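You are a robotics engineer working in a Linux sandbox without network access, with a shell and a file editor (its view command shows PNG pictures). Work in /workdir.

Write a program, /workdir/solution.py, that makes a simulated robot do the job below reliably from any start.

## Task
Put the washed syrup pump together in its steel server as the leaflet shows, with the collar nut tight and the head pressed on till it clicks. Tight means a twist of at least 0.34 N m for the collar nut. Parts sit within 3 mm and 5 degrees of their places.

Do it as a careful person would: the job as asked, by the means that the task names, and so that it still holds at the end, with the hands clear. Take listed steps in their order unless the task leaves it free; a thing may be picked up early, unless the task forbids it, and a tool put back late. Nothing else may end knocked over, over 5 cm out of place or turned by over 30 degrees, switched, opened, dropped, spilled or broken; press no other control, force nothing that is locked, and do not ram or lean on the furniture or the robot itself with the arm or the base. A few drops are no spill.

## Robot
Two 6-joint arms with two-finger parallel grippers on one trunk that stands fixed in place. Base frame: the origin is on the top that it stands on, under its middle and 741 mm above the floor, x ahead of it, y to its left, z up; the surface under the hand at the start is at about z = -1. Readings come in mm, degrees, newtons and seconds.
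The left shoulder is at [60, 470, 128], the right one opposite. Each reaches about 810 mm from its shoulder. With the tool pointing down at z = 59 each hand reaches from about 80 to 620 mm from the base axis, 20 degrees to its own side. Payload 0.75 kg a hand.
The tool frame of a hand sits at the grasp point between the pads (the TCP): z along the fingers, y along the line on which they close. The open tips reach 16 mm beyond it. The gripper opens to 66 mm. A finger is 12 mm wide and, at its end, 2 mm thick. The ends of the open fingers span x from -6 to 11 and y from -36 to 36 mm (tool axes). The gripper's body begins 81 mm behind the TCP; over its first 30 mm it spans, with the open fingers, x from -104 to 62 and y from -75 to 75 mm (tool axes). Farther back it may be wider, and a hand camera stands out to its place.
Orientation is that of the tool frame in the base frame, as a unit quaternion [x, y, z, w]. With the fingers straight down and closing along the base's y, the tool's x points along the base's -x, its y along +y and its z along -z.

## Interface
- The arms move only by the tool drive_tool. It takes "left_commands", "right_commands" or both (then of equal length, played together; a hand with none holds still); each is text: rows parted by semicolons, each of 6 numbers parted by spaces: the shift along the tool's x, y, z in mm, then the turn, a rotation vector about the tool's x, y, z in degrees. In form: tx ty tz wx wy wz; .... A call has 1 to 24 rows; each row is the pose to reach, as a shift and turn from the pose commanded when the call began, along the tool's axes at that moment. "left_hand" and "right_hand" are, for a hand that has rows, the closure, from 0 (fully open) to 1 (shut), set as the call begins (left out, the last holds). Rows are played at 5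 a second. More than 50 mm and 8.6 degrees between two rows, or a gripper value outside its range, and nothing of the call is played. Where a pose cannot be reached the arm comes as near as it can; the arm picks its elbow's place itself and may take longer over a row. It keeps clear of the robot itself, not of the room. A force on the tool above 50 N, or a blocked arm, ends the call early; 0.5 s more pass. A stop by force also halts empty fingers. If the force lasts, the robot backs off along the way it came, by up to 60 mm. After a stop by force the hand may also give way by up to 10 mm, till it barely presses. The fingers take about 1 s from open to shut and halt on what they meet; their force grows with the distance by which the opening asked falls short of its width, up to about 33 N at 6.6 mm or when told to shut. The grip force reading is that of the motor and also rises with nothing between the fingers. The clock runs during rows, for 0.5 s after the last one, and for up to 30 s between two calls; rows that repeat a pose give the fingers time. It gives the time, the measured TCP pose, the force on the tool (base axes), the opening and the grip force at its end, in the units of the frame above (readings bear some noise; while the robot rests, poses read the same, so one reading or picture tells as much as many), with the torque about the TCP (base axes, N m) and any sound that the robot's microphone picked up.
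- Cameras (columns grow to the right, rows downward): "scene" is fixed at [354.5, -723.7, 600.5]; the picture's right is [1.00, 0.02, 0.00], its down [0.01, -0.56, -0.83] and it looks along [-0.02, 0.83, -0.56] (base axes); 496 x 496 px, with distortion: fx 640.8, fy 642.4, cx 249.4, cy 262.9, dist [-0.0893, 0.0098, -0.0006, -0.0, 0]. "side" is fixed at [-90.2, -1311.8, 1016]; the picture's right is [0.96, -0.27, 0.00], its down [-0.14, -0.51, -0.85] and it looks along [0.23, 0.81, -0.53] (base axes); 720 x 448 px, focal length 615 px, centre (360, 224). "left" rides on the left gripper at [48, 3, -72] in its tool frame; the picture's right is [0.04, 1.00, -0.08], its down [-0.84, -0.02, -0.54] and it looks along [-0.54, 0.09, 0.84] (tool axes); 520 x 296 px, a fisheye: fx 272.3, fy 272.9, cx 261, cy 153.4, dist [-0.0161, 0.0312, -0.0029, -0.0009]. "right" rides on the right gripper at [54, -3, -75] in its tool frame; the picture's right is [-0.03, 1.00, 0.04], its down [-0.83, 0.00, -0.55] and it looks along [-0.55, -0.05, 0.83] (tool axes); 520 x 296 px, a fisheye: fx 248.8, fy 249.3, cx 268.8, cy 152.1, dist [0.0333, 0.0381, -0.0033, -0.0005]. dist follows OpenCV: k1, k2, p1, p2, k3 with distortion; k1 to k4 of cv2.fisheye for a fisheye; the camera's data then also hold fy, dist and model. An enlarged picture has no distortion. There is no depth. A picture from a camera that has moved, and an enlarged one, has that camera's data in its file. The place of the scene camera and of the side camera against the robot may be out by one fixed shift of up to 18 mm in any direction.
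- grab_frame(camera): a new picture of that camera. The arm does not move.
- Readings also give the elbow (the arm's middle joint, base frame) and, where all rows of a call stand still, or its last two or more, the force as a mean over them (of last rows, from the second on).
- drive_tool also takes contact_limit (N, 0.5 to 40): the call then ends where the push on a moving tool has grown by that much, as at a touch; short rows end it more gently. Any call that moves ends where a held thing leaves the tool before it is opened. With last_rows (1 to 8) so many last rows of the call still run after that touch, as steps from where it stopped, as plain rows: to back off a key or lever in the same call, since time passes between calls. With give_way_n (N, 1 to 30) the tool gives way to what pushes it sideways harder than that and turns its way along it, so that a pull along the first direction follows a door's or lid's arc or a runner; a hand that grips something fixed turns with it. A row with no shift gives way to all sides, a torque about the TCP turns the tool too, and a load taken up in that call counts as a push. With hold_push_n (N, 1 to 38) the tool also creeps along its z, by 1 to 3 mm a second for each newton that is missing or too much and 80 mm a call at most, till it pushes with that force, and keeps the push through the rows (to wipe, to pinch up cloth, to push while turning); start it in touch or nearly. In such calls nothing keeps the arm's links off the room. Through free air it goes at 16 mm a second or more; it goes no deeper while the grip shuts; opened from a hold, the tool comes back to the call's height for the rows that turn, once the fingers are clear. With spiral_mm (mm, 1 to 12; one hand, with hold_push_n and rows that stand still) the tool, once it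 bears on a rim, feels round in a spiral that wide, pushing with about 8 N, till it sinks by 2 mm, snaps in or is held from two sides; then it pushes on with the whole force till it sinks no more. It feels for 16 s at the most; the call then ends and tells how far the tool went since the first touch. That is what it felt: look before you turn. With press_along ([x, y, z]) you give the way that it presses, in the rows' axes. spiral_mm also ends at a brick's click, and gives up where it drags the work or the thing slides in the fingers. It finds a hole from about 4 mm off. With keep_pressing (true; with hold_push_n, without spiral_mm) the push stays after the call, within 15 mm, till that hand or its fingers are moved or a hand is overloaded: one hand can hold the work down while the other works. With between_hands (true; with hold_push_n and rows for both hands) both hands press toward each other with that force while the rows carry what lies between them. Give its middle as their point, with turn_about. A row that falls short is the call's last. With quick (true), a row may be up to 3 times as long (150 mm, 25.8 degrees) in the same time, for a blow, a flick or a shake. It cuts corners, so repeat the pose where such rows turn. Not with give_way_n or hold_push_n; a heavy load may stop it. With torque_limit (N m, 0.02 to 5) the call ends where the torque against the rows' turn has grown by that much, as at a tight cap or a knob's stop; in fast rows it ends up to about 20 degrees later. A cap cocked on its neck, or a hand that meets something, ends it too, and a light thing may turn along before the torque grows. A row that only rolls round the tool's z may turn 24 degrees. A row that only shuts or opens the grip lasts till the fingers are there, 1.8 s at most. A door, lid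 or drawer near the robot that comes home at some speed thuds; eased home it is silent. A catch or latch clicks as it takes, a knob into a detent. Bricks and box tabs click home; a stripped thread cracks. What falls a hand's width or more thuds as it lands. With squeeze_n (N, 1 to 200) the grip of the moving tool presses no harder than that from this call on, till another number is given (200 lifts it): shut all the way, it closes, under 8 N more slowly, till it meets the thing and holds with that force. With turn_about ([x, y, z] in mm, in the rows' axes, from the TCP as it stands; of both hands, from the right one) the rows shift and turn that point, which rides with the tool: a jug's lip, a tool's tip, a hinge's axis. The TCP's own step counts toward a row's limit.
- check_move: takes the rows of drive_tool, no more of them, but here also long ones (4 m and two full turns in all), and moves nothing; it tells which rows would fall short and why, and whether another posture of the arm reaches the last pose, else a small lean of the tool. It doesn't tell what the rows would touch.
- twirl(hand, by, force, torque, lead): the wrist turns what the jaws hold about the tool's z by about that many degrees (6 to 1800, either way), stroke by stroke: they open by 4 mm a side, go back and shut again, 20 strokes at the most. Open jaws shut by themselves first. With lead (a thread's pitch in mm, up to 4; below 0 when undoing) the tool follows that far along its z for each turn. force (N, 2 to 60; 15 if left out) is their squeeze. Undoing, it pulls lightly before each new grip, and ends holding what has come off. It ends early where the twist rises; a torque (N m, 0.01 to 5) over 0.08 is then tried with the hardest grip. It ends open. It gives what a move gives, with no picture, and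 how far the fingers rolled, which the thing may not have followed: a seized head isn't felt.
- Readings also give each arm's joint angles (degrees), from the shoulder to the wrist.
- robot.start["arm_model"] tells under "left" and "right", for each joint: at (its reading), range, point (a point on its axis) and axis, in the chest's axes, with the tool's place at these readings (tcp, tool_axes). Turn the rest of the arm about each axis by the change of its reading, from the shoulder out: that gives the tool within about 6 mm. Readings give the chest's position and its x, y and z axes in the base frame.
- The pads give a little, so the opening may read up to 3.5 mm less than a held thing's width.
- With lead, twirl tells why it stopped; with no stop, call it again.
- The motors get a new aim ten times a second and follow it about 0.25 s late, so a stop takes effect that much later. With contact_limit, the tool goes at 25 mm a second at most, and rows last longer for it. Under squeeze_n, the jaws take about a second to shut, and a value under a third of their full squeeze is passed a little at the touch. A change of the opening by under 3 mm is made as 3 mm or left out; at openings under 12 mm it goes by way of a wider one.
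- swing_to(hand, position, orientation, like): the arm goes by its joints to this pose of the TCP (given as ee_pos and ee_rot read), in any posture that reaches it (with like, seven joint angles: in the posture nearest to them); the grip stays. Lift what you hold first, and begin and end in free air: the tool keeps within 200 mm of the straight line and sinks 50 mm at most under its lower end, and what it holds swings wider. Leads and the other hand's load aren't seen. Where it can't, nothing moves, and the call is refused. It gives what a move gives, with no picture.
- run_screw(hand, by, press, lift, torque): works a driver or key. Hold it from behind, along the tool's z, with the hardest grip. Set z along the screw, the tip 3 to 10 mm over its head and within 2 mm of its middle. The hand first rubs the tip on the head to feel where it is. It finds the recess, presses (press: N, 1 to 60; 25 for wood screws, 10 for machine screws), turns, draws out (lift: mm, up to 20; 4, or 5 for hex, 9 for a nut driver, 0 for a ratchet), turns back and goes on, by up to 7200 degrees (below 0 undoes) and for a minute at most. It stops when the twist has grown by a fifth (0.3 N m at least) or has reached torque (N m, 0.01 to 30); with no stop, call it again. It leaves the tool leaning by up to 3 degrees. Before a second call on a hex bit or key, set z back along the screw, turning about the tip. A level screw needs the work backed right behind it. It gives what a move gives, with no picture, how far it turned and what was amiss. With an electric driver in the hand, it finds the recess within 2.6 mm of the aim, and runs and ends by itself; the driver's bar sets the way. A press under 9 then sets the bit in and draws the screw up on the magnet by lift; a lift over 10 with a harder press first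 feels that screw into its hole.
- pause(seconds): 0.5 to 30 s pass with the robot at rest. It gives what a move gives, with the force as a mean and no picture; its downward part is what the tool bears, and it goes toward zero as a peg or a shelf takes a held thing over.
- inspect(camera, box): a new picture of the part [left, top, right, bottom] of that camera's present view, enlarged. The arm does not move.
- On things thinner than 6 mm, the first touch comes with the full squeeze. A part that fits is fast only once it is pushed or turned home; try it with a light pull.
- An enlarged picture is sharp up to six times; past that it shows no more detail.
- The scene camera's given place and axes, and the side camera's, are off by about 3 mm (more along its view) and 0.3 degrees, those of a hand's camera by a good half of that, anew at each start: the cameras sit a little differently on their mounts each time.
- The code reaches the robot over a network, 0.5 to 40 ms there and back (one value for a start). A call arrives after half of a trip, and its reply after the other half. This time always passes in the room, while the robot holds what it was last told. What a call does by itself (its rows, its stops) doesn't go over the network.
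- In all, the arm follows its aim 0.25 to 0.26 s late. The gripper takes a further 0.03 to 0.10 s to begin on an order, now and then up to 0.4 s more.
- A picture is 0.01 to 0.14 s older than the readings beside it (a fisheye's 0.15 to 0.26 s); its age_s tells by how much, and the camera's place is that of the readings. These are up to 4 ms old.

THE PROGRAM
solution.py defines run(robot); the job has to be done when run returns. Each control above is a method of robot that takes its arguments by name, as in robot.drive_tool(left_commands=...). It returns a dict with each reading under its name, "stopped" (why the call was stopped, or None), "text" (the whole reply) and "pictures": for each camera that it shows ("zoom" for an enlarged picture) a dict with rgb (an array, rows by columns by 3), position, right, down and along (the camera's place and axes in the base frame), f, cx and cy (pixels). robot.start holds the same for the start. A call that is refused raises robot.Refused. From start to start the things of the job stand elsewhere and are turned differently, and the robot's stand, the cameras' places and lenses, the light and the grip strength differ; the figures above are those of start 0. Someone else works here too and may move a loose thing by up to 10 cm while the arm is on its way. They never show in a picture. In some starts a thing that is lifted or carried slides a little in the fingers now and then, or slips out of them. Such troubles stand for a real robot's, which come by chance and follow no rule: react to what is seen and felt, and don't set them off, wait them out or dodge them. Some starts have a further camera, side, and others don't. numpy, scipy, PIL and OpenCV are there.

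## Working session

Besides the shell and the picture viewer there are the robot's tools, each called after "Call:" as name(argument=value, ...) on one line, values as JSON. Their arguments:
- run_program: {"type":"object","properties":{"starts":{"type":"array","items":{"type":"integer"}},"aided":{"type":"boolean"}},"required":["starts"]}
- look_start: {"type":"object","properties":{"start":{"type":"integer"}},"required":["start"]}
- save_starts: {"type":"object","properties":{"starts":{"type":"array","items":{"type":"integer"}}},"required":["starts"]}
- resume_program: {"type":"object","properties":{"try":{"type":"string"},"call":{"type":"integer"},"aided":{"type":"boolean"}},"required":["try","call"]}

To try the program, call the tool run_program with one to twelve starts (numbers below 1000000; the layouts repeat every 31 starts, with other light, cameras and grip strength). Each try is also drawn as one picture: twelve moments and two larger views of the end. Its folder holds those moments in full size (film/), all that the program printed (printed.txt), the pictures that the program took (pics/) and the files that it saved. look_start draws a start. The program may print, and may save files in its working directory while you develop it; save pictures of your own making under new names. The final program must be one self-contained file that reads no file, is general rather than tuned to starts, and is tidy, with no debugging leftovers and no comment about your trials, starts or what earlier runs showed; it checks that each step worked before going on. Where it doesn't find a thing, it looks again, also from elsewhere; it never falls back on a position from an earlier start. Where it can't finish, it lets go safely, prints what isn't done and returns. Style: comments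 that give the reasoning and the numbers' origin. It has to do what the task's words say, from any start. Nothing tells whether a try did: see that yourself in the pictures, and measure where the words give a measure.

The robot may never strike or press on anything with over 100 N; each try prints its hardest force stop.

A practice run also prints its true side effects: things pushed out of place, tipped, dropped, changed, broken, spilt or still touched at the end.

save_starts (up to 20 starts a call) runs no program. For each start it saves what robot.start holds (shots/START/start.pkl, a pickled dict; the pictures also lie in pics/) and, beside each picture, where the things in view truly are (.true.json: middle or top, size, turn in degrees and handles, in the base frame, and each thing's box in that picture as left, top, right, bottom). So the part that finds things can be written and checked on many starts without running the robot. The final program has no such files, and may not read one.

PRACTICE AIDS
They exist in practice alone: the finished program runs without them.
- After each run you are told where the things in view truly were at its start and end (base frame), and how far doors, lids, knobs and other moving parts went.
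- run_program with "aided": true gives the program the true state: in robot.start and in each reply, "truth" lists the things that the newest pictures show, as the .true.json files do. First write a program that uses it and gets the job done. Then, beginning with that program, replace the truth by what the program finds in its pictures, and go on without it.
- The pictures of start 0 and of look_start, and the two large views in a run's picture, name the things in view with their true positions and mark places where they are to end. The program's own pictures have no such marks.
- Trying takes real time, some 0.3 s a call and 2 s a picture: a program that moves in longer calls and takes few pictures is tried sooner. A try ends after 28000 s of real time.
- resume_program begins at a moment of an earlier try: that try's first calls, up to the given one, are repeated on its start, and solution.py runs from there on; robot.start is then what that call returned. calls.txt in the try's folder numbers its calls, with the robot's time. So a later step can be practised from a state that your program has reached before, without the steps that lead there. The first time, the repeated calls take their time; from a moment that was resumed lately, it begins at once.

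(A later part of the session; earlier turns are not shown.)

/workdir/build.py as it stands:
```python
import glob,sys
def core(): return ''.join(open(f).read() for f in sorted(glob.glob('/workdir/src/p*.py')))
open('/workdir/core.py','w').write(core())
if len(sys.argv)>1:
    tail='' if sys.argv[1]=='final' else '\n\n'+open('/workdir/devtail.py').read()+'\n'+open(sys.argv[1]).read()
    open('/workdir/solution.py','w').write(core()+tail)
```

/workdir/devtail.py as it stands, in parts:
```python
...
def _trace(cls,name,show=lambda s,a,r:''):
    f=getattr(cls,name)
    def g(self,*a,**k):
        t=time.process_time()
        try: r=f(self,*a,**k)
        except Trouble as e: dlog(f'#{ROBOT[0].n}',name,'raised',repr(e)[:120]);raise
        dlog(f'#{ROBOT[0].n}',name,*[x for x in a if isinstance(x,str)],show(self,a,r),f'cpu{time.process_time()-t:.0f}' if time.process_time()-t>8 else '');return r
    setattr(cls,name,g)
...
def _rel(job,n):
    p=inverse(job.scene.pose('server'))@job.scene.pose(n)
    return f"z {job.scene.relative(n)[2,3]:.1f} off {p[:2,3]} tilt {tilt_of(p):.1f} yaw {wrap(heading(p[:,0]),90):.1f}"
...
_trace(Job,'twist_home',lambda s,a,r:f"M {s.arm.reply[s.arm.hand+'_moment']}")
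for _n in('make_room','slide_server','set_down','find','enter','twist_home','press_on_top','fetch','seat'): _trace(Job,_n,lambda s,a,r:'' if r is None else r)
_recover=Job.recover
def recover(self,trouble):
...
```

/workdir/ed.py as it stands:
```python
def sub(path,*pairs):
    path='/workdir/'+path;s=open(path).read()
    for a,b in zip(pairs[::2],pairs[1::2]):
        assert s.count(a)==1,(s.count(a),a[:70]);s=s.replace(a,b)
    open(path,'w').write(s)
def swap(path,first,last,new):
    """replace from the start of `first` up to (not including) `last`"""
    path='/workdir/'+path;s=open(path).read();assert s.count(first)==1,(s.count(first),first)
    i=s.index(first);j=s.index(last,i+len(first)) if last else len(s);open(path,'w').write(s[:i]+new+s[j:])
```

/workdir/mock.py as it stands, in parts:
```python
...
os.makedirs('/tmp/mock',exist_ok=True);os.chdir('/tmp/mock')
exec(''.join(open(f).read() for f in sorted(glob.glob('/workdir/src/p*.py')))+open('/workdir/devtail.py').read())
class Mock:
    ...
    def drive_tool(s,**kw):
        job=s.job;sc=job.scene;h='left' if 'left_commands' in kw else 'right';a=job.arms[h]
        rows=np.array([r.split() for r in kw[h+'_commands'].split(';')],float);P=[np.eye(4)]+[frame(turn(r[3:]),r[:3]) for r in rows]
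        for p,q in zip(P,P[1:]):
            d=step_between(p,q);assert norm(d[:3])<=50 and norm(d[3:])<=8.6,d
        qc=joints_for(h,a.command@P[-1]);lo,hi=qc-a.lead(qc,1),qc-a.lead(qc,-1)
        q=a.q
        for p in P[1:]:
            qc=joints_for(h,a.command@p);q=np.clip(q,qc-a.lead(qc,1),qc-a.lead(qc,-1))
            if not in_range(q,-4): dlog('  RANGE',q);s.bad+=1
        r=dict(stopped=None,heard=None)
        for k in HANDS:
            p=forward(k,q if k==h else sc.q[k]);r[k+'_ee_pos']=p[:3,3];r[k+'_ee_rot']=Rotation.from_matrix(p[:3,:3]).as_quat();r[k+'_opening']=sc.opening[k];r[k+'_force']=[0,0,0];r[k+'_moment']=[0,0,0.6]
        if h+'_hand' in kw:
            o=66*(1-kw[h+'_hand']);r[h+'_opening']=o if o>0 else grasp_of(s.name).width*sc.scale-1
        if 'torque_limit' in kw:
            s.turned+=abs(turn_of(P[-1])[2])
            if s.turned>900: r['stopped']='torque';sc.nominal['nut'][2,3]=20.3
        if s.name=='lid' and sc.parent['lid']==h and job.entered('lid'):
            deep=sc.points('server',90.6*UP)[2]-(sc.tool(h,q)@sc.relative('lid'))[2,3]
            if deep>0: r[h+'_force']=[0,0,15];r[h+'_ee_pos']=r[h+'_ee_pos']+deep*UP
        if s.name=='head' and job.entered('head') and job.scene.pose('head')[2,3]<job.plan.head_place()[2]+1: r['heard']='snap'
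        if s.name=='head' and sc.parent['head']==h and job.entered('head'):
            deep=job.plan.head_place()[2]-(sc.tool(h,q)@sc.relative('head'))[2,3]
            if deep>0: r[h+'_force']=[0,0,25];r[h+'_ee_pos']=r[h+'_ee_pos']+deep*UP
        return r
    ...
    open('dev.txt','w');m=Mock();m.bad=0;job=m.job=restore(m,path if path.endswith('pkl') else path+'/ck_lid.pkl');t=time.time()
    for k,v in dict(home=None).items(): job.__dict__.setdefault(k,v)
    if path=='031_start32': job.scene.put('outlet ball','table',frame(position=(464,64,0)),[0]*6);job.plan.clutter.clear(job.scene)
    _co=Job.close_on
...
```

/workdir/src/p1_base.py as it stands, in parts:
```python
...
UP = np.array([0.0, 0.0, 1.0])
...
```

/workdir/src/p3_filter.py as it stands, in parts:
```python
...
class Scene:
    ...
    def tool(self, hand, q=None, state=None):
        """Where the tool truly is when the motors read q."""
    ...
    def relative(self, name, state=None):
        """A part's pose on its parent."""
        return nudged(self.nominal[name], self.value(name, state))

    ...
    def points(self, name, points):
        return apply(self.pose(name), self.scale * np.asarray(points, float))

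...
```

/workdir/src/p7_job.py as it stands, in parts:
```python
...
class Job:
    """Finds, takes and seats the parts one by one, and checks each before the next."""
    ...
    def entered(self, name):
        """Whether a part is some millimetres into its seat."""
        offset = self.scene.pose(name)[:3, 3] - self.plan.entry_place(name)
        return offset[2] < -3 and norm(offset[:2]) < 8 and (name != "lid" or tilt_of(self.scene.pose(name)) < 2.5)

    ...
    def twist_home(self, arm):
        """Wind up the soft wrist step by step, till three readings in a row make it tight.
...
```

```bash
cd /workdir && cat src/p3_filter.py; cat full.py
```

```text
# ---------------------------------------------------------------------------------------------
# The filter: where everything is, and how wrong the arms and cameras read
# ---------------------------------------------------------------------------------------------

PARTS = ("server", "lid", "cylinder", "inlet ball", "spring", "plunger", "nut", "ring",
         "outlet ball", "head")   # in the leaflet's order


def shape_of(name):
    return SHAPES[name.split()[-1]]


class Fit:
    """How well a part's outline lay on a picture: the share of its samples that met an edge."""

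    def __init__(self, share=0.0, samples=0, surprise=0.0, state=None, spread=None, shape=Shape):
        self.share, self.samples, self.surprise = share, samples, surprise
        self.state, self.spread = state, spread
        # It takes less to correct a part where it is expected than to tell it from all other things.
        self.fair = bool(samples >= 20 and share >= 0.75 * shape.SURE and surprise < 5)
        self.sure = bool(samples >= 50 and share >= shape.SURE and surprise < 5)

    def __bool__(self):
        return self.fair


class Scene:
    """An extended Kalman filter over small corrections to all poses."""

    # Standard deviations. Those of the cameras and arms follow the task's description.
    ARM_DOUBT = {"joints": [0.8, 1, 1, 3, 3, 3], "sag": [0.8] * 3, "base": [7] * 3 + [0.4] * 3,
                 "tip": [2.5] * 3, "local": [0.7] * 3 + [0.15] * 3, "mount": [1.3] * 3 + [0.2] * 3}
    LOCAL_RANGE = 150.0   # travel after which the unexplained rest of an arm's error is new
    # Play of the seated parts: shifts, and turns about a point 30 mm up, where the plunger is guided.
    PLAY = {"lid": [0.8, 0.8, 0, 0, 0, 0.5], "cylinder": [0.25, 0.25, 0.1, 0, 0, 0], "nut": [0.3, 0.3, 0.3, 0, 0, 0],
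            "plunger": [0.3, 0.3, 0.6, 1.3, 1.3, 0], "ring": [0.5, 0.5, 0, 0, 0, 0]}

    def __init__(self, start):
        doubts = {"scale": [0.025], "table": [6.0], "scene": [9] * 3 + [0.3] * 3, "side": [9] * 3 + [0.3] * 3}
        doubts.update({(hand, key): doubt for hand in HANDS for key, doubt in self.ARM_DOUBT.items()})
        doubts.update({name: [0] * 6 for name in PARTS})
        ends = np.cumsum([len(doubt) for doubt in doubts.values()])
        self.slot = {key: np.arange(end - len(doubt), end) for (key, doubt), end in zip(doubts.items(), ends)}
        self.state = np.zeros(ends[-1])
        self.state[self.slot["scale"]], self.state[self.slot["table"]] = 0.985, -4.0
        self.spread = np.diag(np.concatenate(list(doubts.values())) ** 2.0)
        self.parent, self.nominal = {}, {}   # a part rests on "table", on a part, or is in a hand
        self.pinned = {}
        self.q = {hand: joints_for(hand, read_pose(start, hand)) for hand in HANDS}
        self.opening = {hand: start[hand + "_opening"] for hand in HANDS}
        self.mount = {hand: inverse(read_pose(start, hand)) @ Picture(hand, start["pictures"][hand]).given
                      for hand in HANDS}
        self.random = np.random.default_rng(0)

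    # ----- poses -----

    def value(self, key, state=None):
        return (self.state if state is None else state)[self.slot[key]]

    @property
    def scale(self):
        return self.value("scale")[0]

    @property
    def table(self):
        return self.value("table")[0]

    def tool(self, hand, q=None, state=None):
        """Where the tool truly is when the motors read q."""
        q = self.q[hand] if q is None else q
        joints, sag, base, tip, local = (self.value((hand, key), state)
                                         for key in ("joints", "sag", "base", "tip", "local"))
        true = q + joints
        levers = np.sin(np.radians([q[1] + UPPER_ARM_SKEW, q[1] + q[2], q[1] + q[2] + q[4]]))
        true[[1, 2, 4]] += sag * levers
        foot = frame(position=SHOULDER[hand])
        return nudged(nudged(foot, base) @ inverse(foot) @ forward(hand, true) @ frame(position=tip), local)

    def joints_at(self, hand, pose):
        """The motor readings at which the tool is truly at the pose."""
        read = pose
        for _ in range(3):
            q = joints_for(hand, read)
            read = forward(hand, q) @ inverse(self.tool(hand, q)) @ pose
        return joints_for(hand, read)

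    def eye(self, picture, state=None):
        if picture.camera in HANDS:
            mount = nudged(self.mount[picture.camera], self.value((picture.camera, "mount"), state))
            return self.tool(picture.camera, picture.q, state) @ mount
        return nudged(picture.given, self.value(picture.camera, state))

    def relative(self, name, state=None):
        """A part's pose on its parent."""
        return nudged(self.nominal[name], self.value(name, state))

    def pose(self, name, state=None):
        if name in HANDS:
            return self.tool(name, state=state)
        pose, parent = self.relative(name, state), self.parent[name]
        if parent == "table":
            return shifted(pose, self.value("table", state) * UP)
        if parent not in HANDS:
            pose[:3, 3] *= self.value("scale", state)
        return self.pose(parent, state) @ pose

    def points(self, name, points):
        return apply(self.pose(name), self.scale * np.asarray(points, float))

    def stack(self, name):
        """A part and all that rests on it."""
        return [name] + [top for rider, parent in self.parent.items() if parent == name for top in self.stack(rider)]

    def held_by(self, hand):
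        return next((name for name, parent in self.parent.items() if parent == hand), None)

    # ----- changes -----

    def put(self, name, parent, pose, doubt, pivot=(0, 0, 0)):
        """Place a part anew. Its doubts are shifts and turns about the pivot, in the parent's axes."""
        slot = self.slot[name]
        self.parent[name], self.nominal[name] = parent, pose
        self.state[slot] = self.spread[slot, :] = self.spread[:, slot] = 0
        self.loosen(name, doubt, pivot)

    def loosen(self, name, doubt, pivot=(0, 0, 0)):
        modes = np.eye(6)
        lever = self.relative(name)[:3, :3] @ -np.asarray(pivot, float)
        modes[:3, 3:] = np.radians(np.cross(np.eye(3), lever).T)
        modes = modes * doubt
        if not shape_of(name).period:   # a round part's turn about its axis cannot be seen
            axis = self.relative(name)[:3, 2]
            modes[3:] -= np.outer(axis, axis @ modes[3:])
        self.spread[np.ix_(self.slot[name], self.slot[name])] += modes @ modes.T

    def pin(self, name, height):
        """From now on a part counts as lying square at this height on its parent, within its play."""
        yaw = heading(self.relative(name)[:, 0])
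        self.pinned[name] = frame(rot_z(yaw - wrap(yaw, 90)), height * UP)
        self.shaken()

    def shaken(self, times=1.0):
        """After a touch, the server may have slid and its parts lie anywhere within their play."""
        self.loosen("server", times * np.array([1, 1, 0, 0, 0, 1.5]))
        for name, seat in self.pinned.items():
            self.put(name, self.parent[name], seat, self.PLAY[name], 30 * UP)

    def forget(self, name):
        self.parent.pop(name, None)

    def swap(self, one, other):
        for entries in (self.slot, self.parent, self.nominal):
            entries.update({b: entries.pop(a) for a, b in ((one, other), (other, one)) if a in entries})

    def snapshot(self):
        return self.state.copy(), self.spread.copy(), dict(self.parent), dict(self.nominal)

    def revert(self, snapshot):
        self.state, self.spread, self.parent, self.nominal = (item.copy() for item in snapshot)

    def moved(self, hand, q):
        """Take a new reading. The farther the arm went, the less its local error is known."""
        step = step_between(forward(hand, self.q[hand]), forward(hand, q))
        kept = np.exp(-(norm(step[:3]) + 2 * norm(step[3:]) + 0.3) / self.LOCAL_RANGE)
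        slot = self.slot[hand, "local"]
        self.state[slot] *= kept
        self.spread[slot, :] *= kept
        self.spread[:, slot] *= kept
        self.spread[slot, slot] += (1 - kept ** 2) * np.square(self.ARM_DOUBT["local"])
        self.q[hand] = q

    # ----- pictures -----

    def in_camera(self, picture, name, state):
        """Pose in the camera's frame and scale of a part, or of a hand's fingers."""
        scale = 1.0 if name in HANDS else self.value("scale", state)[0]
        return inverse(self.eye(picture, state)) @ self.pose(name, state), scale

    def sensitivity(self, picture, name):
        """How that pose (6 rows) and scale (1 row) change with the state."""
        owners, link = {"scale", "table", picture.camera}, name
        while link is not None:
            owners.add(link)
            link = self.parent.get(link)
        pose, scale = self.in_camera(picture, name, self.state)
        rows = np.zeros((7, len(self.state)))
        for key, slot in self.slot.items():
            if (key[0] if isinstance(key, tuple) else key) in owners:
                for index in slot:
                    state = self.state.copy()
                    state[index] += 1e-3
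                    other, other_scale = self.in_camera(picture, name, state)
                    rows[:, index] = np.r_[step_between(pose, other), other_scale / scale - 1] / 1e-3
        return rows

    def hidden(self, picture, points, but=(), state=None):
        """Whether other parts or the camera's own fingers stand before points in the base frame."""
        eye = self.eye(picture, state)[:3, 3]
        hidden = np.zeros(len(points), bool)
        for other in self.parent:
            if other not in but:
                back = inverse(self.pose(other, state))
                hidden |= shape_of(other).hides(apply(back, eye) / self.scale,
                                                apply(back, points) / self.scale, Shape.SKIN)
        if picture.camera in HANDS and picture.camera not in but:
            back = inverse(self.tool(picture.camera, picture.q, state))
            hidden |= fingers_hide(apply(back, eye), apply(back, points), self.opening[picture.camera])
        return hidden

    def samples(self, picture, name, state):
        """The visible edge samples in the camera's frame: origin, points, normals, curve numbers."""
        pose, scale = self.in_camera(picture, name, state)
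        if name in HANDS:
            points, tangents, curves = finger_edges(self.opening[name])
        else:
            lifted = name.endswith("ball") and self.parent[name] != "table"
            shape = SHAPES["lifted ball"] if lifted else shape_of(name)
            points, tangents, curves = shape.edges(inverse(pose)[:3, 3] / scale)
        points = apply(pose, scale * points)
        seen = picture.holds(picture.project(points))
        seen[seen] = ~self.hidden(picture, apply(self.eye(picture, state), points[seen]), (name,), state)
        points = points[seen]
        return pose[:3, 3], points, picture.normals(points, tangents[seen] @ pose[:3, :3].T), curves[seen]

    def coarse_step(self, picture, origin, points, normals, doubt):
        """The best of many poses drawn from the doubt, narrowed down round by round."""
        pick = self.random.permutation(len(points))[:130]
        points, normals = points[pick], normals[pick]
        values, vectors = np.linalg.eigh(doubt)
        root = vectors * np.sqrt(np.maximum(values, 0))
        # Order the modes by how far they move the outline, in pixels.
        _, reach, modes = np.linalg.svd(pixel_rates(picture, origin, points).reshape(-1, 7) @ root,
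                                        full_matrices=False)
        reach, root = reach / np.sqrt(len(points)), root @ modes.T
        if reach[0] < 0.8:
            return np.zeros(7)
        tolerance = max(2.0, reach[0] / 6)
        draws = 1.4 * self.random.standard_normal((int(np.clip(150 * reach[0], 600, 5000)), 7))
        for _ in range(int(np.log(tolerance / 1.5) / np.log(1.5)) + 3):
            steps = draws @ root.T
            turns = Rotation.from_rotvec(steps[:, 3:6], degrees=True).as_matrix() * (1 + steps[:, 6, None, None])
            pixels = picture.project((points - origin) @ turns.transpose(0, 2, 1) + origin + steps[:, None, :3])
            score = (np.exp(-0.5 * (picture.edge_distance(pixels, normals) / tolerance) ** 2).mean(axis=1)
                     - 0.004 * (draws ** 2).sum(axis=1))
            best = draws[np.argsort(-score)[:60]]
            jitter = np.minimum(0.5, 0.8 * tolerance / (reach + 1e-9))
            draws = np.vstack([best, best.repeat(20, axis=0) + jitter * self.random.standard_normal((1200, 7))])
            tolerance = max(1.3, tolerance / 1.5)
        return root @ best[0]

    def fit(self, picture, name):
        """Lay a part's outline on the picture, without changing the filter yet."""
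        origin, points, normals, _ = self.samples(picture, name, self.state)
        if len(points) < 20:
            return Fit()
        rows = self.sensitivity(picture, name)
        cross = self.spread @ rows.T
        doubt = rows @ cross
        units = np.array([1, 1, 1, 1, 1, 1, 0.01])
        weight = np.linalg.inv(doubt + np.diag(1e-6 * units ** 2))
        state = self.state + cross @ weight @ self.coarse_step(picture, origin, points, normals, doubt)
        shape = Shape if name in HANDS else shape_of(name)
        rough = shape.ROUGH * picture.data["f"] / np.median(norm(points, axis=1))
        for reach in max(1.3, 1.3 * rough) * np.array([3.0, 2.3, 1.9, 1.55, 1.55]):
            origin, points, normals, curves = self.samples(picture, name, state)
            if len(points) < 20:
                return Fit()
            offsets, found = picture.nearest_edge(picture.project(points), normals, reach)
            rates = np.einsum("ni,nik->nk", normals, pixel_rates(picture, origin, points))
            # A curve errs as a whole (by its roughness and 0.4 px of blur), so however many
            # samples it has, it counts as six at most.
            weights = found * np.minimum(1, 6 / np.bincount(curves)[curves]) / (0.4 ** 2 + rough ** 2)
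            weights = weights / (1 + (2.5 * offsets / reach) ** 2)
            information = rates.T @ (weights[:, None] * rates)
            gain = cross @ np.linalg.inv(np.eye(7) + information @ doubt)
            state = self.state + gain @ (rates.T @ (weights * offsets) + information @ rows @ (state - self.state))
        step = rows @ (state - self.state)
        spread = self.spread - gain @ information @ cross.T
        return Fit(np.mean(found & (abs(offsets) < reach / 1.55)), len(points), np.sqrt(step @ weight @ step),
                   state, (spread + spread.T) / 2, shape)

    def fit_any_turn(self, picture, name):
        """The best fit from eight turns about the part's axis."""
        before, index, fits = self.snapshot(), self.slot[name][5], []
        for angle in range(-180, 180, 45):
            self.state[index] = angle
            self.spread[index, :] = self.spread[:, index] = 0
            self.spread[index, index] = 20 ** 2
            fits.append(self.fit(picture, name))
        self.revert(before)
        return max(fits, key=lambda fit: (bool(fit), fit.share))

    def see(self, picture, name):
        """Fit a part and, if its outline is there, learn from it."""
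        any_turn = name in PARTS and self.spread.diagonal()[self.slot[name][5]] > 45 ** 2
        fit = (self.fit_any_turn if any_turn else self.fit)(picture, name)
        if fit:
            self.state, self.spread = fit.state, fit.spread
        return fit

    def middle_in(self, picture, name):
        """The pixel of a part's middle, and how it changes with the state."""
        pose, scale = self.in_camera(picture, name, self.state)
        middle = apply(pose, [scale * shape_of(name).height / 2 * UP])
        return picture.project(middle)[0], pixel_rates(picture, pose[:3, 3], middle)[0] @ self.sensitivity(picture, name)

    def doubt_in(self, picture, name):
        """By how many pixels a part may lie off its expected place in a picture."""
        rows = self.middle_in(picture, name)[1]
        return np.sqrt(np.trace(rows @ self.spread @ rows.T))

    def sighted(self, picture, name, pixel):
        """What follows if a part's middle shows at this pixel, give or take two."""
        expected, rows = self.middle_in(picture, name)
        cross, miss = self.spread @ rows.T, pixel - expected
        weight = np.linalg.inv(rows @ cross + 2.0 ** 2 * np.eye(2))
        return Fit(surprise=np.sqrt(miss @ weight @ miss), state=self.state + cross @ weight @ miss,
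                   spread=self.spread - cross @ weight @ cross.T)


def pixel_rates(picture, origin, points):
    """Pixel motion of points per mm of shift, degree of turn and unit of growth about the origin."""
    arms = points - origin
    motions = [*np.eye(3), *(np.radians(np.cross(axis, arms)) for axis in np.eye(3)), arms]
    pixels = picture.project(points)
    return np.stack([(picture.project(points + 1e-3 * motion) - pixels) / 1e-3 for motion in motions], -1)
_run=run
def run(robot): _run(Logged(robot))
```

```bash
cd /workdir && python3 - <<'E'
from ed import *
sub('devtail.py',"'make_room','slide_server','set_down','find','enter','twist_home','press_on_top','fetch','seat'","'make_room','drag_server','set_down','find','enter','press_on_top','fetch','seat','overview'",
"_recover=Job.recover","_trace(Job,'measure',lambda s,a,r:_rel(s,a[0]))\n_recover=Job.recover")
sub('mock.py',"r[k+'_moment']=[0,0,0.6]","r[k+'_moment']=[0,0,0.6*s.M]",
"    for k,v in dict(home=None).items(): job.__dict__.setdefault(k,v)\n","""    job.scene.__dict__.setdefault('pinned',{});job.plan.__dict__.setdefault('failed',[])
    def th(arm,job=job,m=m):
        m.M=1;r=Job.twist_home(job,arm);m.M=0;return r
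    job.twist_home=th
""",
"        if s.name=='head' and job.entered","""        if s.name=='plunger' and sc.parent['plunger']==h and job.entered('plunger'):
            deep=sc.points('cylinder',54.4*UP)[2]-(sc.tool(h,q)@sc.relative('plunger'))[2,3]
            if deep>0: r[h+'_force']=[0,0,25];r[h+'_ee_pos']=r[h+'_ee_pos']+deep*UP
        if s.name=='head' and job.entered""")
E
(timeout 550 python3 mock.py 032_start32 > /tmp/m32.txt 2>&1; cp /tmp/mock/dev.txt /tmp/dev32.txt); cat /tmp/m32.txt; grep -v '^  #' /tmp/dev32.txt | cut -c1-170 | head -120
```

```text
DONE calls 524 cpu 125 z 88.0 off [0. 0.] tilt 0.0 yaw -0.0
032_start32 bad 0 t 125 relays [] ['left [0, 34.0, -146.0]']
#0 server_shift [-25.98  15.     0.  ] cpu76
#28 press firm False miss [ 0.04 -0.05 -0.03 -0.08 -0.04  0.01] F [0, 0, 0] 
#36 overview  
#36 drag_server  cpu78
#36 direct lid ['left', -68.0, 10] 
#51 take lid left open 41.48879232050362 lean/twist [  9.6 138.8] mid [3.49 0.   9.02] 
#51 fetch lid  cpu84
#61 check_mouth lid off [0.01 0.08 5.04] tilt 0.0 
#63 check_mouth lid off [-0.1   0.1   3.14] tilt 0.2 
#65 press firm False miss [ 0.11  0.07 -0.   -0.   -0.    0.  ] F [0, 0, 0] 
#66 check_mouth lid off [ 0.01  0.13 -5.  ] tilt 0.0 
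#66 enter lid  
#68 press firm True miss [ 0.09  0.09  4.5  -0.    0.   -0.01] F [0, 0, 15] 
#72 seat lid  
#74 measure lid z 90.7 off [0. 0.] tilt 0.0 yaw -0.0 
#74 check_seat lid z 90.7 off [0. 0.] tilt 0.0 yaw 0.0 seated True TRUE [] 
#74 direct cylinder ['left', -78.0, 15] 
#89 take cylinder left open 41.097190547964416 lean/twist [14.5 77.8] mid [ 3.51  0.   10.02] 
#89 fetch cylinder  
#95 check_mouth cylinder off [-40.    45.    22.02] tilt 0.0 
#99 check_mouth cylinder off [0.   0.08 5.39] tilt 0.0 
#101 check_mouth cylinder off [-0.02  0.01  3.08] tilt 0.2 
#103 press firm False miss [ 0.06  0.17  0.   -0.04 -0.02  0.02] F [0, 0, 0] 
#104 check_mouth cylinder off [-0.03  0.14 -5.  ] tilt 0.0 
#104 enter cylinder  
#125 press firm False miss [ 0.07  0.05 -0.    0.   -0.01 -0.  ] F [0, 0, 0] 
#128 seat cylinder  
#130 measure cylinder z -62.2 off [0. 0.] tilt 0.0 yaw 26.4 
#130 check_seat cylinder z -62.2 off [0. 0.] tilt 0.0 yaw 0.0 seated True TRUE [] 
#130 direct inlet ball ['right', -27.0, 10] 
#148 take inlet ball right open 11.433356278119723 lean/twist [10.6 26.7] mid [ 3.42 -0.   12.05] 
#148 fetch inlet ball  
#154 check_mouth inlet ball off [ 4.99  0.07 22.41] tilt 0.0 
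#157 check_mouth inlet ball off [0.01 0.05 5.43] tilt 0.0 
#158 check_mouth inlet ball off [0.01 0.05 5.43] tilt 0.0 
#158 enter inlet ball  
#160 press firm False miss [-0.13 -0.12  0.25  0.05 -0.03 -0.01] F [0, 0, 0] 
#163 seat inlet ball  
#168 check_seat inlet ball z 5.7 off [0. 0.] tilt 0.0 yaw 1.9 seated True TRUE [] 
#168 direct spring ['right', 94.0, 26] 
#185 take spring right open 22.496106352352236 lean/twist [ 27.  -46.9] mid [3.43 0.   8.06] 
#185 fetch spring  
#191 check_mouth spring off [-15.   -45.    22.03] tilt 0.0 
#195 check_mouth spring off [0.   0.18 5.04] tilt 0.0 
#196 check_mouth spring off [0.   0.18 5.04] tilt 0.0 
#198 press firm False miss [ 0.01 -0.02  0.   -0.   -0.01  0.  ] F [0, 0, 0] 
#199 check_mouth spring off [-0.01 -0.03 -5.  ] tilt 0.0 
#199 enter spring  
#205 press firm False miss [-0.   -0.04 -0.19 -0.01 -0.02 -0.01] F [0, 0, 0] 
#208 seat spring  
#214 check_seat spring z 12.0 off [0. 0.] tilt 0.0 yaw 18.3 seated True TRUE [] 
#214 direct plunger ['left', -62.0, 15] 
#234 take plunger left open 16.426278877994573 lean/twist [15.8 61.9] mid [3.4  0.   6.03] 
#234 fetch plunger  
#240 check_mouth plunger off [-40.02  45.08  22.33] tilt 0.0 
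#244 check_mouth plunger off [-0.    0.09  5.36] tilt 0.0 
#246 check_mouth plunger off [0.   0.01 3.07] tilt 0.2 
#248 press firm False miss [ 0.07  0.16  0.   -0.03 -0.02  0.02] F [0, 0, 0] 
#249 check_mouth plunger off [-0.03  0.15 -5.  ] tilt 0.0 
#249 enter plunger  
#269 press firm False miss [-0.04  0.13 -0.21 -0.09 -0.07 -0.01] F [0, 0, 0] 
#271 press firm True miss [-0.    0.07  3.33 -0.08 -0.06 -0.01] F [0, 0, 25] 
#276 seat plunger  
#278 measure plunger z 54.4 off [0. 0.] tilt 0.0 yaw 10.5 
#278 check_seat plunger z 54.4 off [0. 0.] tilt 0.0 yaw 0.0 seated True TRUE [] 
#278 direct nut ['left', -69.0, 0] 
#293 take nut left open 52.453641951601334 lean/twist [-0.5 68.5] mid [3.46 0.   9.02] 
#293 fetch nut  
#299 check_mouth nut off [ 2.03 44.16 39.64] tilt 0.0 
#301 check_mouth nut off [-0.05 -0.   29.94] tilt 0.0 
#303 check_mouth nut off [-0.03  0.07  4.94] tilt 0.0 
#305 check_mouth nut off [-0.02  0.07  2.8 ] tilt 0.0 
#307 press firm False miss [ 0.05  0.12  0.01 -0.04 -0.01  0.02] F [0, 0, 0] 
#308 check_mouth nut off [-0.07  0.11 -5.37] tilt 0.0 
#308 enter nut  
#319 press firm False miss [-0.1   0.1   0.64 -0.11 -0.05  0.01] F [0, 0, 0] 
#320 stroke left [0, 34.0, -146.0] 
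#325 regrip_nut z 25.5 off [0. 0.] tilt 0.0 yaw 17.2 server 85.3 open 52.453641951601334 
#333 regrip_nut z 25.5 off [0. 0.] tilt 0.0 yaw 17.2 server 85.3 open 52.453641951601334 
#341 regrip_nut z 25.5 off [0. 0.] tilt 0.0 yaw 17.2 server 85.3 open 52.453641951601334 
#350 regrip_nut z 25.5 off [0. 0.] tilt 0.0 yaw 17.2 server 85.3 open 52.453641951601334 
#358 regrip_nut z 25.5 off [0. 0.] tilt 0.0 yaw 17.2 server 85.3 open 52.453641951601334 
#360 heard None stopped torque
#365 regrip_nut z 20.3 off [0. 0.] tilt 0.0 yaw 17.2 server 85.3 open 52.453641951601334 
#367 press firm False miss [ 0.02  0.01  0.39 -0.06 -0.04  0.01] F [0, 0, 0] 
#371 twist_home M [0, 0, 0.6] 
#376 seat nut  
#381 overview  
#382 measure nut z 20.3 off [0. 0.] tilt 0.0 yaw 17.2 
#382 check_seat nut z 19.2 off [0. 0.] tilt 0.0 yaw 0.0 seated True TRUE [] 
#382 direct ring ['right', 43.0, 20] 
#400 take ring right open 27.586929395361885 lean/twist [ 20.4 -43.5] mid [ 3.45  0.   11.53] 
#400 fetch ring  
#406 check_mouth ring off [11.95  0.03 22.42] tilt 0.0 
#409 check_mouth ring off [-0.04  0.01  5.43] tilt 0.0 
#411 check_mouth ring off [-0.03  0.03  3.24] tilt 0.0 
#413 press firm False miss [-0.17 -0.04  0.01  0.04 -0.02  0.02] F [0, 0, 0] 
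#414 check_mouth ring off [-0.1   0.13 -4.99] tilt 0.0 
#414 enter ring  
#437 press firm False miss [-0.12 -0.11  0.04  0.13 -0.05 -0.02] F [0, 0, 0] 
#440 seat ring  
#442 measure ring z 22.4 off [0. 0.] tilt 0.0 yaw 21.7 
#442 check_seat ring z 22.4 off [0. 0.] tilt 0.0 yaw 0.0 seated True TRUE [] 
#442 direct outlet ball ['left', -135.0, 15] 
#461 take outlet ball left open 11.433356278119723 lean/twist [ 15.7 135.2] mid [ 3.44  0.   12.03] 
#461 fetch outlet ball  
#467 check_mouth outlet ball off [11.98  0.01 22.14] tilt 0.0 
#470 check_mouth outlet ball off [0.01 0.14 4.94] tilt 0.0 
#471 check_mouth outlet ball off [0.01 0.14 4.94] tilt 0.0 
#471 enter outlet ball  
#472 press firm False miss [0.14 0.07 0.   0.   0.01 0.01] F [0, 0, 0] 
#475 seat outlet ball  
#479 check_seat outlet ball z 87.6 off [0. 0.] tilt 0.0 yaw -6.1 seated True TRUE [] 
#479 direct head ['right', 120.0, 20] 
#497 take head right open 43.055199410660435 lean/twist [  20.1 -157. ] mid [ 3.46  0.   10.01] 
#497 fetch head  
#503 check_mouth head off [  5.01 -18.14  22.4 ] tilt 0.0 
#506 check_mouth head off [-0.03  0.05  5.41] tilt 0.0 
#508 check_mouth head off [-0.02  0.07  3.23] tilt 0.0 
#510 press firm False miss [-0.18 -0.03  0.01  0.03 -0.03  0.01] F [0, 0, 0] 
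```

```bash
cd /workdir && python3 build.py full.py && python3 -c "import ast;ast.parse(open('solution.py').read())" && du -sh runs
```

```text
5.1G	runs
```

Call:
run_program(starts=[38,44,32,37,33,39,40,41], aided=true)

```text
start 38: the program ran to its end; ended at 1148 s after 818 calls; force stops 0; side effects: none; picture: runs/033_start38/film.png
truly, at the start (base frame, mm): syrup server middle [455.0, -27.0, 40.0], turned 98.0 degrees; server lid middle [509.0, 223.0, 6.0], turned 3.0 degrees; pump cylinder middle [242.0, 12.0, 41.0], turned 86.0 degrees; valve ball middle [150.0, -122.0, -3.0], turned -43.0 degrees; pump spring middle [361.0, 166.0, 13.0], turned 149.0 degrees; pump plunger middle [319.0, -352.0, 42.0], turned 157.0 degrees; portion ring middle [469.0, -343.0, -2.0], turned 4.0 degrees; valve ball middle [430.0, -160.0, -3.0], turned -134.0 degrees; collar nut middle [307.0, -79.0, 2.0], turned -79.0 degrees; pump head middle [342.0, -182.0, 6.0], turned 161.0 degrees; letter tile middle [309.0, 217.0, -2.0], turned -87.0 degrees; ball rest middle [221.0, -77.0, -5.0], turned -112.0 degrees; letter tile middle [170.0, 265.0, -2.0], turned -130.0 degrees; letter tile middle [377.0, 336.0, -2.0], turned 4.0 degrees; letter tile middle [265.0, 339.0, -2.0], turned -108.0 degrees; letter tile middle [484.0, 327.0, -2.0], turned -76.0 degrees
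truly, at the end (base frame, mm): syrup server middle [455.0, -27.0, 40.0], turned 96.0 degrees; server lid middle [455.0, -27.0, 96.0], turned 6.0 degrees; pump cylinder middle [455.0, -26.0, 70.0], turned 62.0 degrees; valve ball middle [455.0, -26.0, 169.0], turned -101.0 degrees; pump spring middle [455.0, -27.0, 53.0], turned 126.0 degrees; pump plunger middle [455.0, -26.0, 126.0], turned 178.0 degrees; portion ring middle [455.0, -26.0, 131.0], turned 140.0 degrees; valve ball middle [455.0, -26.0, 31.0], turned -170.0 degrees; collar nut middle [455.0, -27.0, 113.0], turned 21.0 degrees; pump head middle [479.0, -23.0, 178.0], turned 96.0 degrees; letter board middle [344.0, 641.0, 0.0], turned -97.0 degrees; leaflet middle [519.0, -603.0, 133.0], turned -91.0 degrees; scrap tray middle [263.0, -469.0, 2.0], turned -116.0 degrees; letter tile middle [272.0, 411.0, -2.0], turned -120.0 degrees; letter tile middle [352.0, 406.0, -2.0], turned -71.0 degrees; letter tile middle [265.0, 339.0, -2.0], turned -108.0 degrees
#70 None TROUBLE the lid is not where it was
DONE calls 812 cpu 125 z 88.9 off [0.15 0.54] tilt 0.6 yaw -0.7

start 44: the program ran to its end; ended at 1165 s after 818 calls; force stops 0; side effects: none; picture: runs/033_start44/film.png
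truly, at the start (base frame, mm): syrup server middle [441.0, -12.0, 41.0], turned 146.0 degrees; server lid middle [385.0, 259.0, 7.0], turned -75.0 degrees; pump cylinder middle [446.0, 159.0, 42.0], turned -161.0 degrees; valve ball middle [323.0, -10.0, -1.0], turned -49.0 degrees; pump spring middle [502.0, 256.0, 14.0], turned 173.0 degrees; pump plunger middle [306.0, -42.0, 43.0], turned -41.0 degrees; portion ring middle [447.0, -202.0, -1.0], turned -106.0 degrees; valve ball middle [190.0, 39.0, -1.0], turned -28.0 degrees; collar nut middle [389.0, -188.0, 4.0], turned 149.0 degrees; pump head middle [304.0, -191.0, 7.0], turned -7.0 degrees; ball rest middle [269.0, 30.0, -3.0], turned -86.0 degrees; scrap tray middle [223.0, -352.0, 4.0], turned -64.0 degrees; letter tile middle [222.0, 365.0, 0.0], turned -105.0 degrees; letter tile middle [318.0, 394.0, 0.0], turned -76.0 degrees; leaflet middle [687.0, 132.0, 130.0], turned -82.0 degrees; letter tile middle [378.0, 451.0, 0.0], turned 8.0 degrees
truly, at the end (base frame, mm): syrup server middle [419.0, 59.0, 41.0], turned 148.0 degrees; server lid middle [420.0, 60.0, 96.0], turned -122.0 degrees; pump plunger middle [420.0, 60.0, 125.0], turned -26.0 degrees; portion ring middle [420.0, 60.0, 130.0], turned 35.0 degrees; collar nut middle [420.0, 60.0, 112.0], turned -180.0 degrees; pump head middle [440.0, 48.0, 176.0], turned 58.0 degrees; letter tile middle [250.0, 539.0, 0.0], turned -118.0 degrees; letter tile middle [307.0, 486.0, 0.0], turned -106.0 degrees; letter tile middle [367.0, 556.0, 0.0], turned -56.0 degrees; letter tile middle [189.0, 498.0, 0.0], turned 24.0 degrees; letter tile middle [378.0, 451.0, 0.0], turned 8.0 degrees; letter tile middle [318.0, 394.0, 0.0], turned -76.0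 degrees; letter tile middle [222.0, 365.0, 0.0], turned -105.0 degrees; letter tile middle [495.0, 594.0, 0.0], turned -94.0 degrees; scrap tray middle [223.0, -352.0, 4.0], turned -64.0 degrees; letter board middle [345.0, 789.0, 1.0], turned -78.0 degrees
#61 None TROUBLE the server is not where it was
#651 None TROUBLE the right hand met something
DONE calls 812 cpu 452 z 88.5 off [0.49 0.63] tilt 0.9 yaw 0.7

start 32: the program ran to its end; ended at 1135 s after 782 calls; force stops 0; side effects: none; picture: runs/033_start32/film.png
truly, at the start (base frame, mm): syrup server middle [380.0, 28.0, 40.0], turned -94.0 degrees; server lid middle [262.0, 212.0, 7.0], turned 71.0 degrees; pump cylinder middle [151.0, 67.0, 41.0], turned 124.0 degrees; valve ball middle [467.0, 64.0, -2.0], turned 101.0 degrees; pump spring middle [485.0, 14.0, 13.0], turned -146.0 degrees; pump plunger middle [356.0, -70.0, 42.0], turned -155.0 degrees; portion ring middle [394.0, -159.0, -1.0], turned -157.0 degrees; valve ball middle [532.0, -164.0, -2.0], turned -71.0 degrees; collar nut middle [434.0, 180.0, 3.0], turned 147.0 degrees; pump head middle [265.0, -170.0, 6.0], turned 53.0 degrees; ball rest middle [261.0, -4.0, -4.0], turned -88.0 degrees; letter tile middle [247.0, 334.0, -1.0], turned -39.0 degrees; letter tile middle [333.0, 357.0, -1.0], turned -85.0 degrees; scrap tray middle [239.0, -375.0, 4.0], turned -122.0 degrees; letter tile middle [231.0, 399.0, -1.0], turned 18.0 degrees; letter tile middle [373.0, 432.0, -1.0], turned 39.0 degrees
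truly, at the end (base frame, mm): syrup server middle [369.0, 48.0, 40.0], turned -94.0 degrees; server lid middle [369.0, 47.0, 95.0], turned 86.0 degrees; pump cylinder middle [370.0, 47.0, 70.0], turned 149.0 degrees; valve ball middle [369.0, 47.0, 166.0], turned -164.0 degrees; pump spring middle [369.0, 45.0, 53.0], turned 170.0 degrees; pump plunger middle [369.0, 47.0, 125.0], turned -149.0 degrees; portion ring middle [369.0, 47.0, 129.0], turned -140.0 degrees; valve ball middle [370.0, 47.0, 32.0], turned -79.0 degrees; collar nut middle [369.0, 47.0, 112.0], turned -47.0 degrees; pump head middle [393.0, 46.0, 176.0], turned 87.0 degrees; letter tile middle [250.0, 502.0, -1.0], turned -104.0 degrees; letter tile middle [330.0, 505.0, -1.0], turned -84.0 degrees; letter tile middle [305.0, 442.0, -1.0], turned -87.0 degrees; letter tile middle [407.0, 532.0, -1.0], turned -59.0 degrees; letter tile middle [373.0, 432.0, -1.0], turned 39.0 degrees; letter tile middle [231.0, 399.0, -1.0], turned 18.0 degrees
DONE calls 776 cpu 181 z 88.5 off [0.16 0.41] tilt 1.6 yaw 0.6

start 37: the program ran to its end; ended at 460 s after 345 calls; force stops 0; side effects: none; picture: runs/033_start37/film.png
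truly, at the start (base frame, mm): syrup server middle [416.0, -204.0, 43.0], turned -78.0 degrees; server lid middle [285.0, 200.0, 9.0], turned -1.0 degrees; pump cylinder middle [439.0, -37.0, 44.0], turned -106.0 degrees; valve ball middle [284.0, -303.0, 1.0], turned -89.0 degrees; pump spring middle [456.0, 229.0, 16.0], turned 146.0 degrees; pump plunger middle [226.0, 48.0, 45.0], turned 72.0 degrees; portion ring middle [224.0, -265.0, 1.0], turned -176.0 degrees; valve ball middle [501.0, -94.0, 1.0], turned 75.0 degrees; collar nut middle [391.0, -353.0, 5.0], turned -83.0 degrees; pump head middle [324.0, 63.0, 9.0], turned -164.0 degrees; ball rest middle [267.0, -64.0, -2.0], turned -86.0 degrees; leaflet middle [554.0, -539.0, 128.0], turned -90.0 degrees; scrap tray middle [298.0, -401.0, 5.0], turned -62.0 degrees; letter tile middle [344.0, 315.0, 2.0], turned -40.0 degrees; letter tile middle [268.0, 333.0, 2.0], turned -134.0 degrees; leaflet middle [678.0, -65.0, 128.0], turned -90.0 degrees
truly, at the end (base frame, mm): syrup server middle [416.0, -204.0, 43.0], turned -78.0 degrees; server lid middle [416.0, -204.0, 98.0], turned -78.0 degrees; pump cylinder middle [416.0, -204.0, 72.0], turned -118.0 degrees; valve ball middle [195.0, -24.0, 1.0], turned 67.0 degrees; pump spring middle [456.0, 229.0, 16.0], turned 146.0 degrees; pump plunger middle [226.0, 48.0, 45.0], turned 72.0 degrees; portion ring middle [224.0, -265.0, 1.0], turned -176.0 degrees; valve ball middle [501.0, -94.0, 1.0], turned 75.0 degrees; collar nut middle [391.0, -353.0, 5.0], turned -83.0 degrees; pump head middle [324.0, 63.0, 9.0], turned -164.0 degrees; letter tile middle [324.0, 466.0, 2.0], turned -77.0 degrees; letter tile middle [210.0, 465.0, 2.0], turned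 -129.0 degrees; letter tile middle [253.0, 419.0, 2.0], turned -35.0 degrees; scrap tray middle [298.0, -401.0, 5.0], turned -62.0 degrees; letter tile middle [419.0, 458.0, 2.0], turned -54.0 degrees; letter tile middle [357.0, 396.0, 2.0], turned 28.0 degrees
#238 inlet ball TROUBLE the server is not where it was
#249 inlet ball TROUBLE the server is not where it was
#260 inlet ball TROUBLE the server is not where it was
#281 inlet ball TROUBLE the server is not where it was
#293 inlet ball TROUBLE the server is not where it was
#304 inlet ball TROUBLE the server is not where it was
#315 inlet ball TROUBLE the server is not where it was
Not done: inlet ball, spring, plunger, nut, ring, outlet ball, head (the server is not where it was).

start 33: the program ran to its end; ended at 1029 s after 754 calls; force stops 0; side effects: none; picture: runs/033_start33/film.png
truly, at the start (base frame, mm): syrup server middle [459.0, -240.0, 42.0], turned 91.0 degrees; server lid middle [345.0, -117.0, 10.0], turned 26.0 degrees; pump cylinder middle [221.0, -71.0, 43.0], turned -74.0 degrees; valve ball middle [210.0, -313.0, 1.0], turned 83.0 degrees; pump spring middle [425.0, 123.0, 16.0], turned -12.0 degrees; pump plunger middle [196.0, -175.0, 44.0], turned 166.0 degrees; portion ring middle [358.0, -388.0, 2.0], turned 130.0 degrees; valve ball middle [161.0, -253.0, 1.0], turned -53.0 degrees; collar nut middle [470.0, -59.0, 6.0], turned -171.0 degrees; pump head middle [259.0, -288.0, 9.0], turned -30.0 degrees; letter board middle [366.0, 566.0, 4.0], turned -32.0 degrees; letter tile middle [388.0, 369.0, 3.0], turned -121.0 degrees; letter tile middle [319.0, 325.0, 3.0], turned -53.0 degrees; letter tile middle [479.0, 304.0, 3.0], turned -124.0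 degrees; scrap tray middle [235.0, -549.0, 7.0], turned -103.0 degrees; letter tile middle [364.0, 241.0, 3.0], turned -25.0 degrees
truly, at the end (base frame, mm): syrup server middle [459.0, -240.0, 42.0], turned 91.0 degrees; server lid middle [458.0, -240.0, 95.0], turned 1.0 degrees; pump cylinder middle [458.0, -240.0, 70.0], turned -111.0 degrees; valve ball middle [459.0, -239.0, 163.0], turned 101.0 degrees; pump spring middle [458.0, -239.0, 54.0], turned -48.0 degrees; pump plunger middle [459.0, -240.0, 123.0], turned 132.0 degrees; portion ring middle [459.0, -239.0, 128.0], turned 141.0 degrees; valve ball middle [458.0, -240.0, 34.0], turned -96.0 degrees; collar nut middle [458.0, -240.0, 111.0], turned -62.0 degrees; pump head middle [436.0, -239.0, 173.0], turned -89.0 degrees; scrap tray middle [235.0, -549.0, 7.0], turned -103.0 degrees; letter board middle [366.0, 566.0, 4.0], turned -32.0 degrees; leaflet middle [565.0, -633.0, 131.0], turned -73.0 degrees; letter tile middle [388.0, 369.0, 3.0], turned -121.0 degrees; letter tile middle [319.0, 325.0, 3.0], turned -53.0 degrees; letter tile middle [179.0, 304.0, 3.0], turned -117.0 degrees
DONE calls 749 cpu 99 z 88.4 off [1.2  0.88] tilt 0.2 yaw -0.3

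start 39: the program ran to its end; ended at 1066 s after 711 calls; force stops 0; side effects: none; picture: runs/033_start39/film.png
truly, at the start (base frame, mm): syrup server middle [377.0, -50.0, 42.0], turned -91.0 degrees; server lid middle [237.0, 138.0, 10.0], turned -176.0 degrees; pump cylinder middle [438.0, -226.0, 43.0], turned -163.0 degrees; valve ball middle [189.0, -69.0, 1.0], turned -82.0 degrees; pump spring middle [395.0, 242.0, 16.0], turned 56.0 degrees; pump plunger middle [430.0, 154.0, 44.0], turned -102.0 degrees; portion ring middle [464.0, -28.0, 2.0], turned 40.0 degrees; valve ball middle [92.0, -66.0, 1.0], turned 68.0 degrees; collar nut middle [365.0, -234.0, 6.0], turned -129.0 degrees; pump head middle [107.0, 6.0, 9.0], turned -99.0 degrees; ball rest middle [258.0, -62.0, -1.0], turned -62.0 degrees; letter tile middle [269.0, 293.0, 2.0], turned -93.0 degrees; scrap tray middle [215.0, -372.0, 7.0], turned -117.0 degrees; leaflet middle [661.0, -49.0, 119.0], turned -101.0 degrees; letter tile middle [290.0, 355.0, 2.0], turned -80.0 degrees; letter tile middle [412.0, 372.0, 2.0], turned 0.0 degrees
truly, at the end (base frame, mm): syrup server middle [374.0, -102.0, 42.0], turned 160.0 degrees; server lid middle [374.0, -103.0, 96.0], turned 70.0 degrees; pump cylinder middle [374.0, -103.0, 71.0], turned 165.0 degrees; valve ball middle [374.0, -103.0, 34.0], turned 169.0 degrees; pump spring middle [375.0, -104.0, 55.0], turned -108.0 degrees; pump plunger middle [374.0, -103.0, 124.0], turned 110.0 degrees; portion ring middle [375.0, -103.0, 129.0], turned 59.0 degrees; valve ball middle [374.0, -103.0, 165.0], turned 34.0 degrees; collar nut middle [374.0, -103.0, 112.0], turned -127.0 degrees; pump head middle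 [396.0, -111.0, 174.0], turned 70.0 degrees; letter tile middle [210.0, 552.0, 2.0], turned -35.0 degrees; leaflet middle [496.0, -517.0, 119.0], turned -55.0 degrees; letter tile middle [342.0, 496.0, 2.0], turned -44.0 degrees; letter tile middle [316.0, 423.0, 2.0], turned -91.0 degrees; letter tile middle [433.0, 491.0, 2.0], turned -60.0 degrees; letter tile middle [214.0, 369.0, 2.0], turned 33.0 degrees
DONE calls 705 cpu 159 z 88.0 off [ 0.09 -0.18] tilt 0.7 yaw -0.0

start 40: the program ran to its end; ended at 1088 s after 792 calls; force stops 0; side effects: none; picture: runs/033_start40/film.png
truly, at the start (base frame, mm): syrup server middle [404.0, -166.0, 41.0], turned 116.0 degrees; server lid middle [348.0, 72.0, 8.0], turned 87.0 degrees; pump cylinder middle [388.0, -61.0, 42.0], turned 29.0 degrees; valve ball middle [494.0, 17.0, 0.0], turned 125.0 degrees; pump spring middle [296.0, -32.0, 15.0], turned -83.0 degrees; pump plunger middle [475.0, 164.0, 43.0], turned 90.0 degrees; portion ring middle [155.0, -242.0, 1.0], turned -99.0 degrees; valve ball middle [164.0, 121.0, 0.0], turned 164.0 degrees; collar nut middle [109.0, -46.0, 5.0], turned 113.0 degrees; pump head middle [286.0, -286.0, 8.0], turned -104.0 degrees; letter tile middle [393.0, 442.0, 1.0], turned -102.0 degrees; letter tile middle [322.0, 395.0, 1.0], turned -77.0 degrees; letter tile middle [465.0, 378.0, 1.0], turned -144.0 degrees; letter tile middle [394.0, 329.0, 1.0], turned -27.0 degrees; leaflet middle [516.0, -579.0, 117.0], turned -108.0 degrees; scrap tray middle [216.0, -396.0, 4.0], turned -84.0 degrees
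truly, at the end (base frame, mm): syrup server middle [404.0, -166.0, 41.0], turned 116.0 degrees; server lid middle [404.0, -166.0, 95.0], turned 26.0 degrees; pump cylinder middle [403.0, -166.0, 70.0], turned -28.0 degrees; valve ball middle [403.0, -166.0, 164.0], turned 144.0 degrees; pump spring middle [402.0, -166.0, 54.0], turned -102.0 degrees; pump plunger middle [403.0, -166.0, 124.0], turned 46.0 degrees; portion ring middle [403.0, -165.0, 128.0], turned -123.0 degrees; valve ball middle [403.0, -166.0, 33.0], turned 172.0 degrees; collar nut middle [404.0, -166.0, 111.0], turned 98.0 degrees; pump head middle [382.0, -176.0, 173.0], turned -62.0 degrees; leaflet middle [516.0, -579.0, 117.0], turned -108.0 degrees; letter board middle [395.0, 645.0, 2.0], turned -94.0 degrees; letter tile middle [213.0, 445.0, 1.0], turned -41.0 degrees; letter tile middle [393.0, 442.0, 1.0], turned -102.0 degrees; letter tile middle [322.0, 395.0, 1.0], turned -77.0 degrees; scrap tray middle [216.0, -396.0, 4.0], turned -84.0 degrees
#241 inlet ball TROUBLE the server is not where it was
#462 nut TROUBLE the server is not where it was
DONE calls 787 cpu 125 z 87.4 off [0.1  0.23] tilt 0.3 yaw -0.3

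start 41: the program ran to its end; ended at 1094 s after 768 calls; force stops 0; side effects: none; picture: runs/033_start41/film.png
truly, at the start (base frame, mm): syrup server middle [389.0, -122.0, 48.0], turned 111.0 degrees; server lid middle [299.0, 75.0, 14.0], turned 7.0 degrees; pump cylinder middle [463.0, -6.0, 49.0], turned -97.0 degrees; valve ball middle [504.0, -53.0, 6.0], turned -90.0 degrees; pump spring middle [518.0, 106.0, 21.0], turned -102.0 degrees; pump plunger middle [235.0, -181.0, 50.0], turned 107.0 degrees; portion ring middle [454.0, -345.0, 6.0], turned -2.0 degrees; valve ball middle [494.0, 71.0, 6.0], turned -45.0 degrees; collar nut middle [423.0, -241.0, 11.0], turned -9.0 degrees; pump head middle [249.0, -286.0, 14.0], turned -12.0 degrees; ball rest middle [268.0, -87.0, 3.0], turned -83.0 degrees; scrap tray middle [298.0, -407.0, 10.0], turned -143.0 degrees; letter tile middle [348.0, 227.0, 6.0], turned -52.0 degrees; letter tile middle [278.0, 259.0, 6.0], turned -108.0 degrees; letter tile middle [180.0, 320.0, 6.0], turned 13.0 degrees; letter tile middle [285.0, 348.0, 6.0], turned -39.0 degrees
truly, at the end (base frame, mm): syrup server middle [388.0, -124.0, 48.0], turned 107.0 degrees; server lid middle [389.0, -124.0, 104.0], turned 17.0 degrees; valve ball middle [504.0, -53.0, 6.0], turned -90.0 degrees; pump spring middle [387.0, -124.0, 61.0], turned -140.0 degrees; pump plunger middle [389.0, -123.0, 134.0], turned 90.0 degrees; portion ring middle [389.0, -123.0, 139.0], turned 122.0 degrees; collar nut middle [389.0, -124.0, 121.0], turned 135.0 degrees; pump head middle [249.0, -286.0, 14.0], turned -12.0 degrees; leaflet middle [539.0, -573.0, 125.0], turned -80.0 degrees; scrap tray middle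 [298.0, -407.0, 10.0], turned -143.0 degrees; letter tile middle [344.0, 418.0, 6.0], turned -62.0 degrees; letter tile middle [181.0, 406.0, 6.0], turned -77.0 degrees; letter tile middle [428.0, 447.0, 6.0], turned -112.0 degrees; letter tile middle [285.0, 348.0, 6.0], turned -39.0 degrees; letter tile middle [375.0, 348.0, 6.0], turned -4.0 degrees; letter tile middle [180.0, 320.0, 6.0], turned 13.0 degrees
solution.py:764: RuntimeWarning: overflow encountered in square
  score = (np.exp(-0.5 * (picture.edge_distance(pixels, normals) / tolerance) ** 2).mean(axis=1)
#566 None TROUBLE the ring is not where it was
#667 None TROUBLE the outlet ball is not where it was
#680 None TROUBLE the outlet ball is not where it was
#694 None TROUBLE the outlet ball is not where it was
#709 None TROUBLE the outlet ball is not where it was
#723 None TROUBLE the outlet ball is not where it was
#736 None TROUBLE the outlet ball is not where it was
#750 None TROUBLE the outlet ball is not where it was
Not done: outlet ball, head (the outlet ball is not where it was).
```

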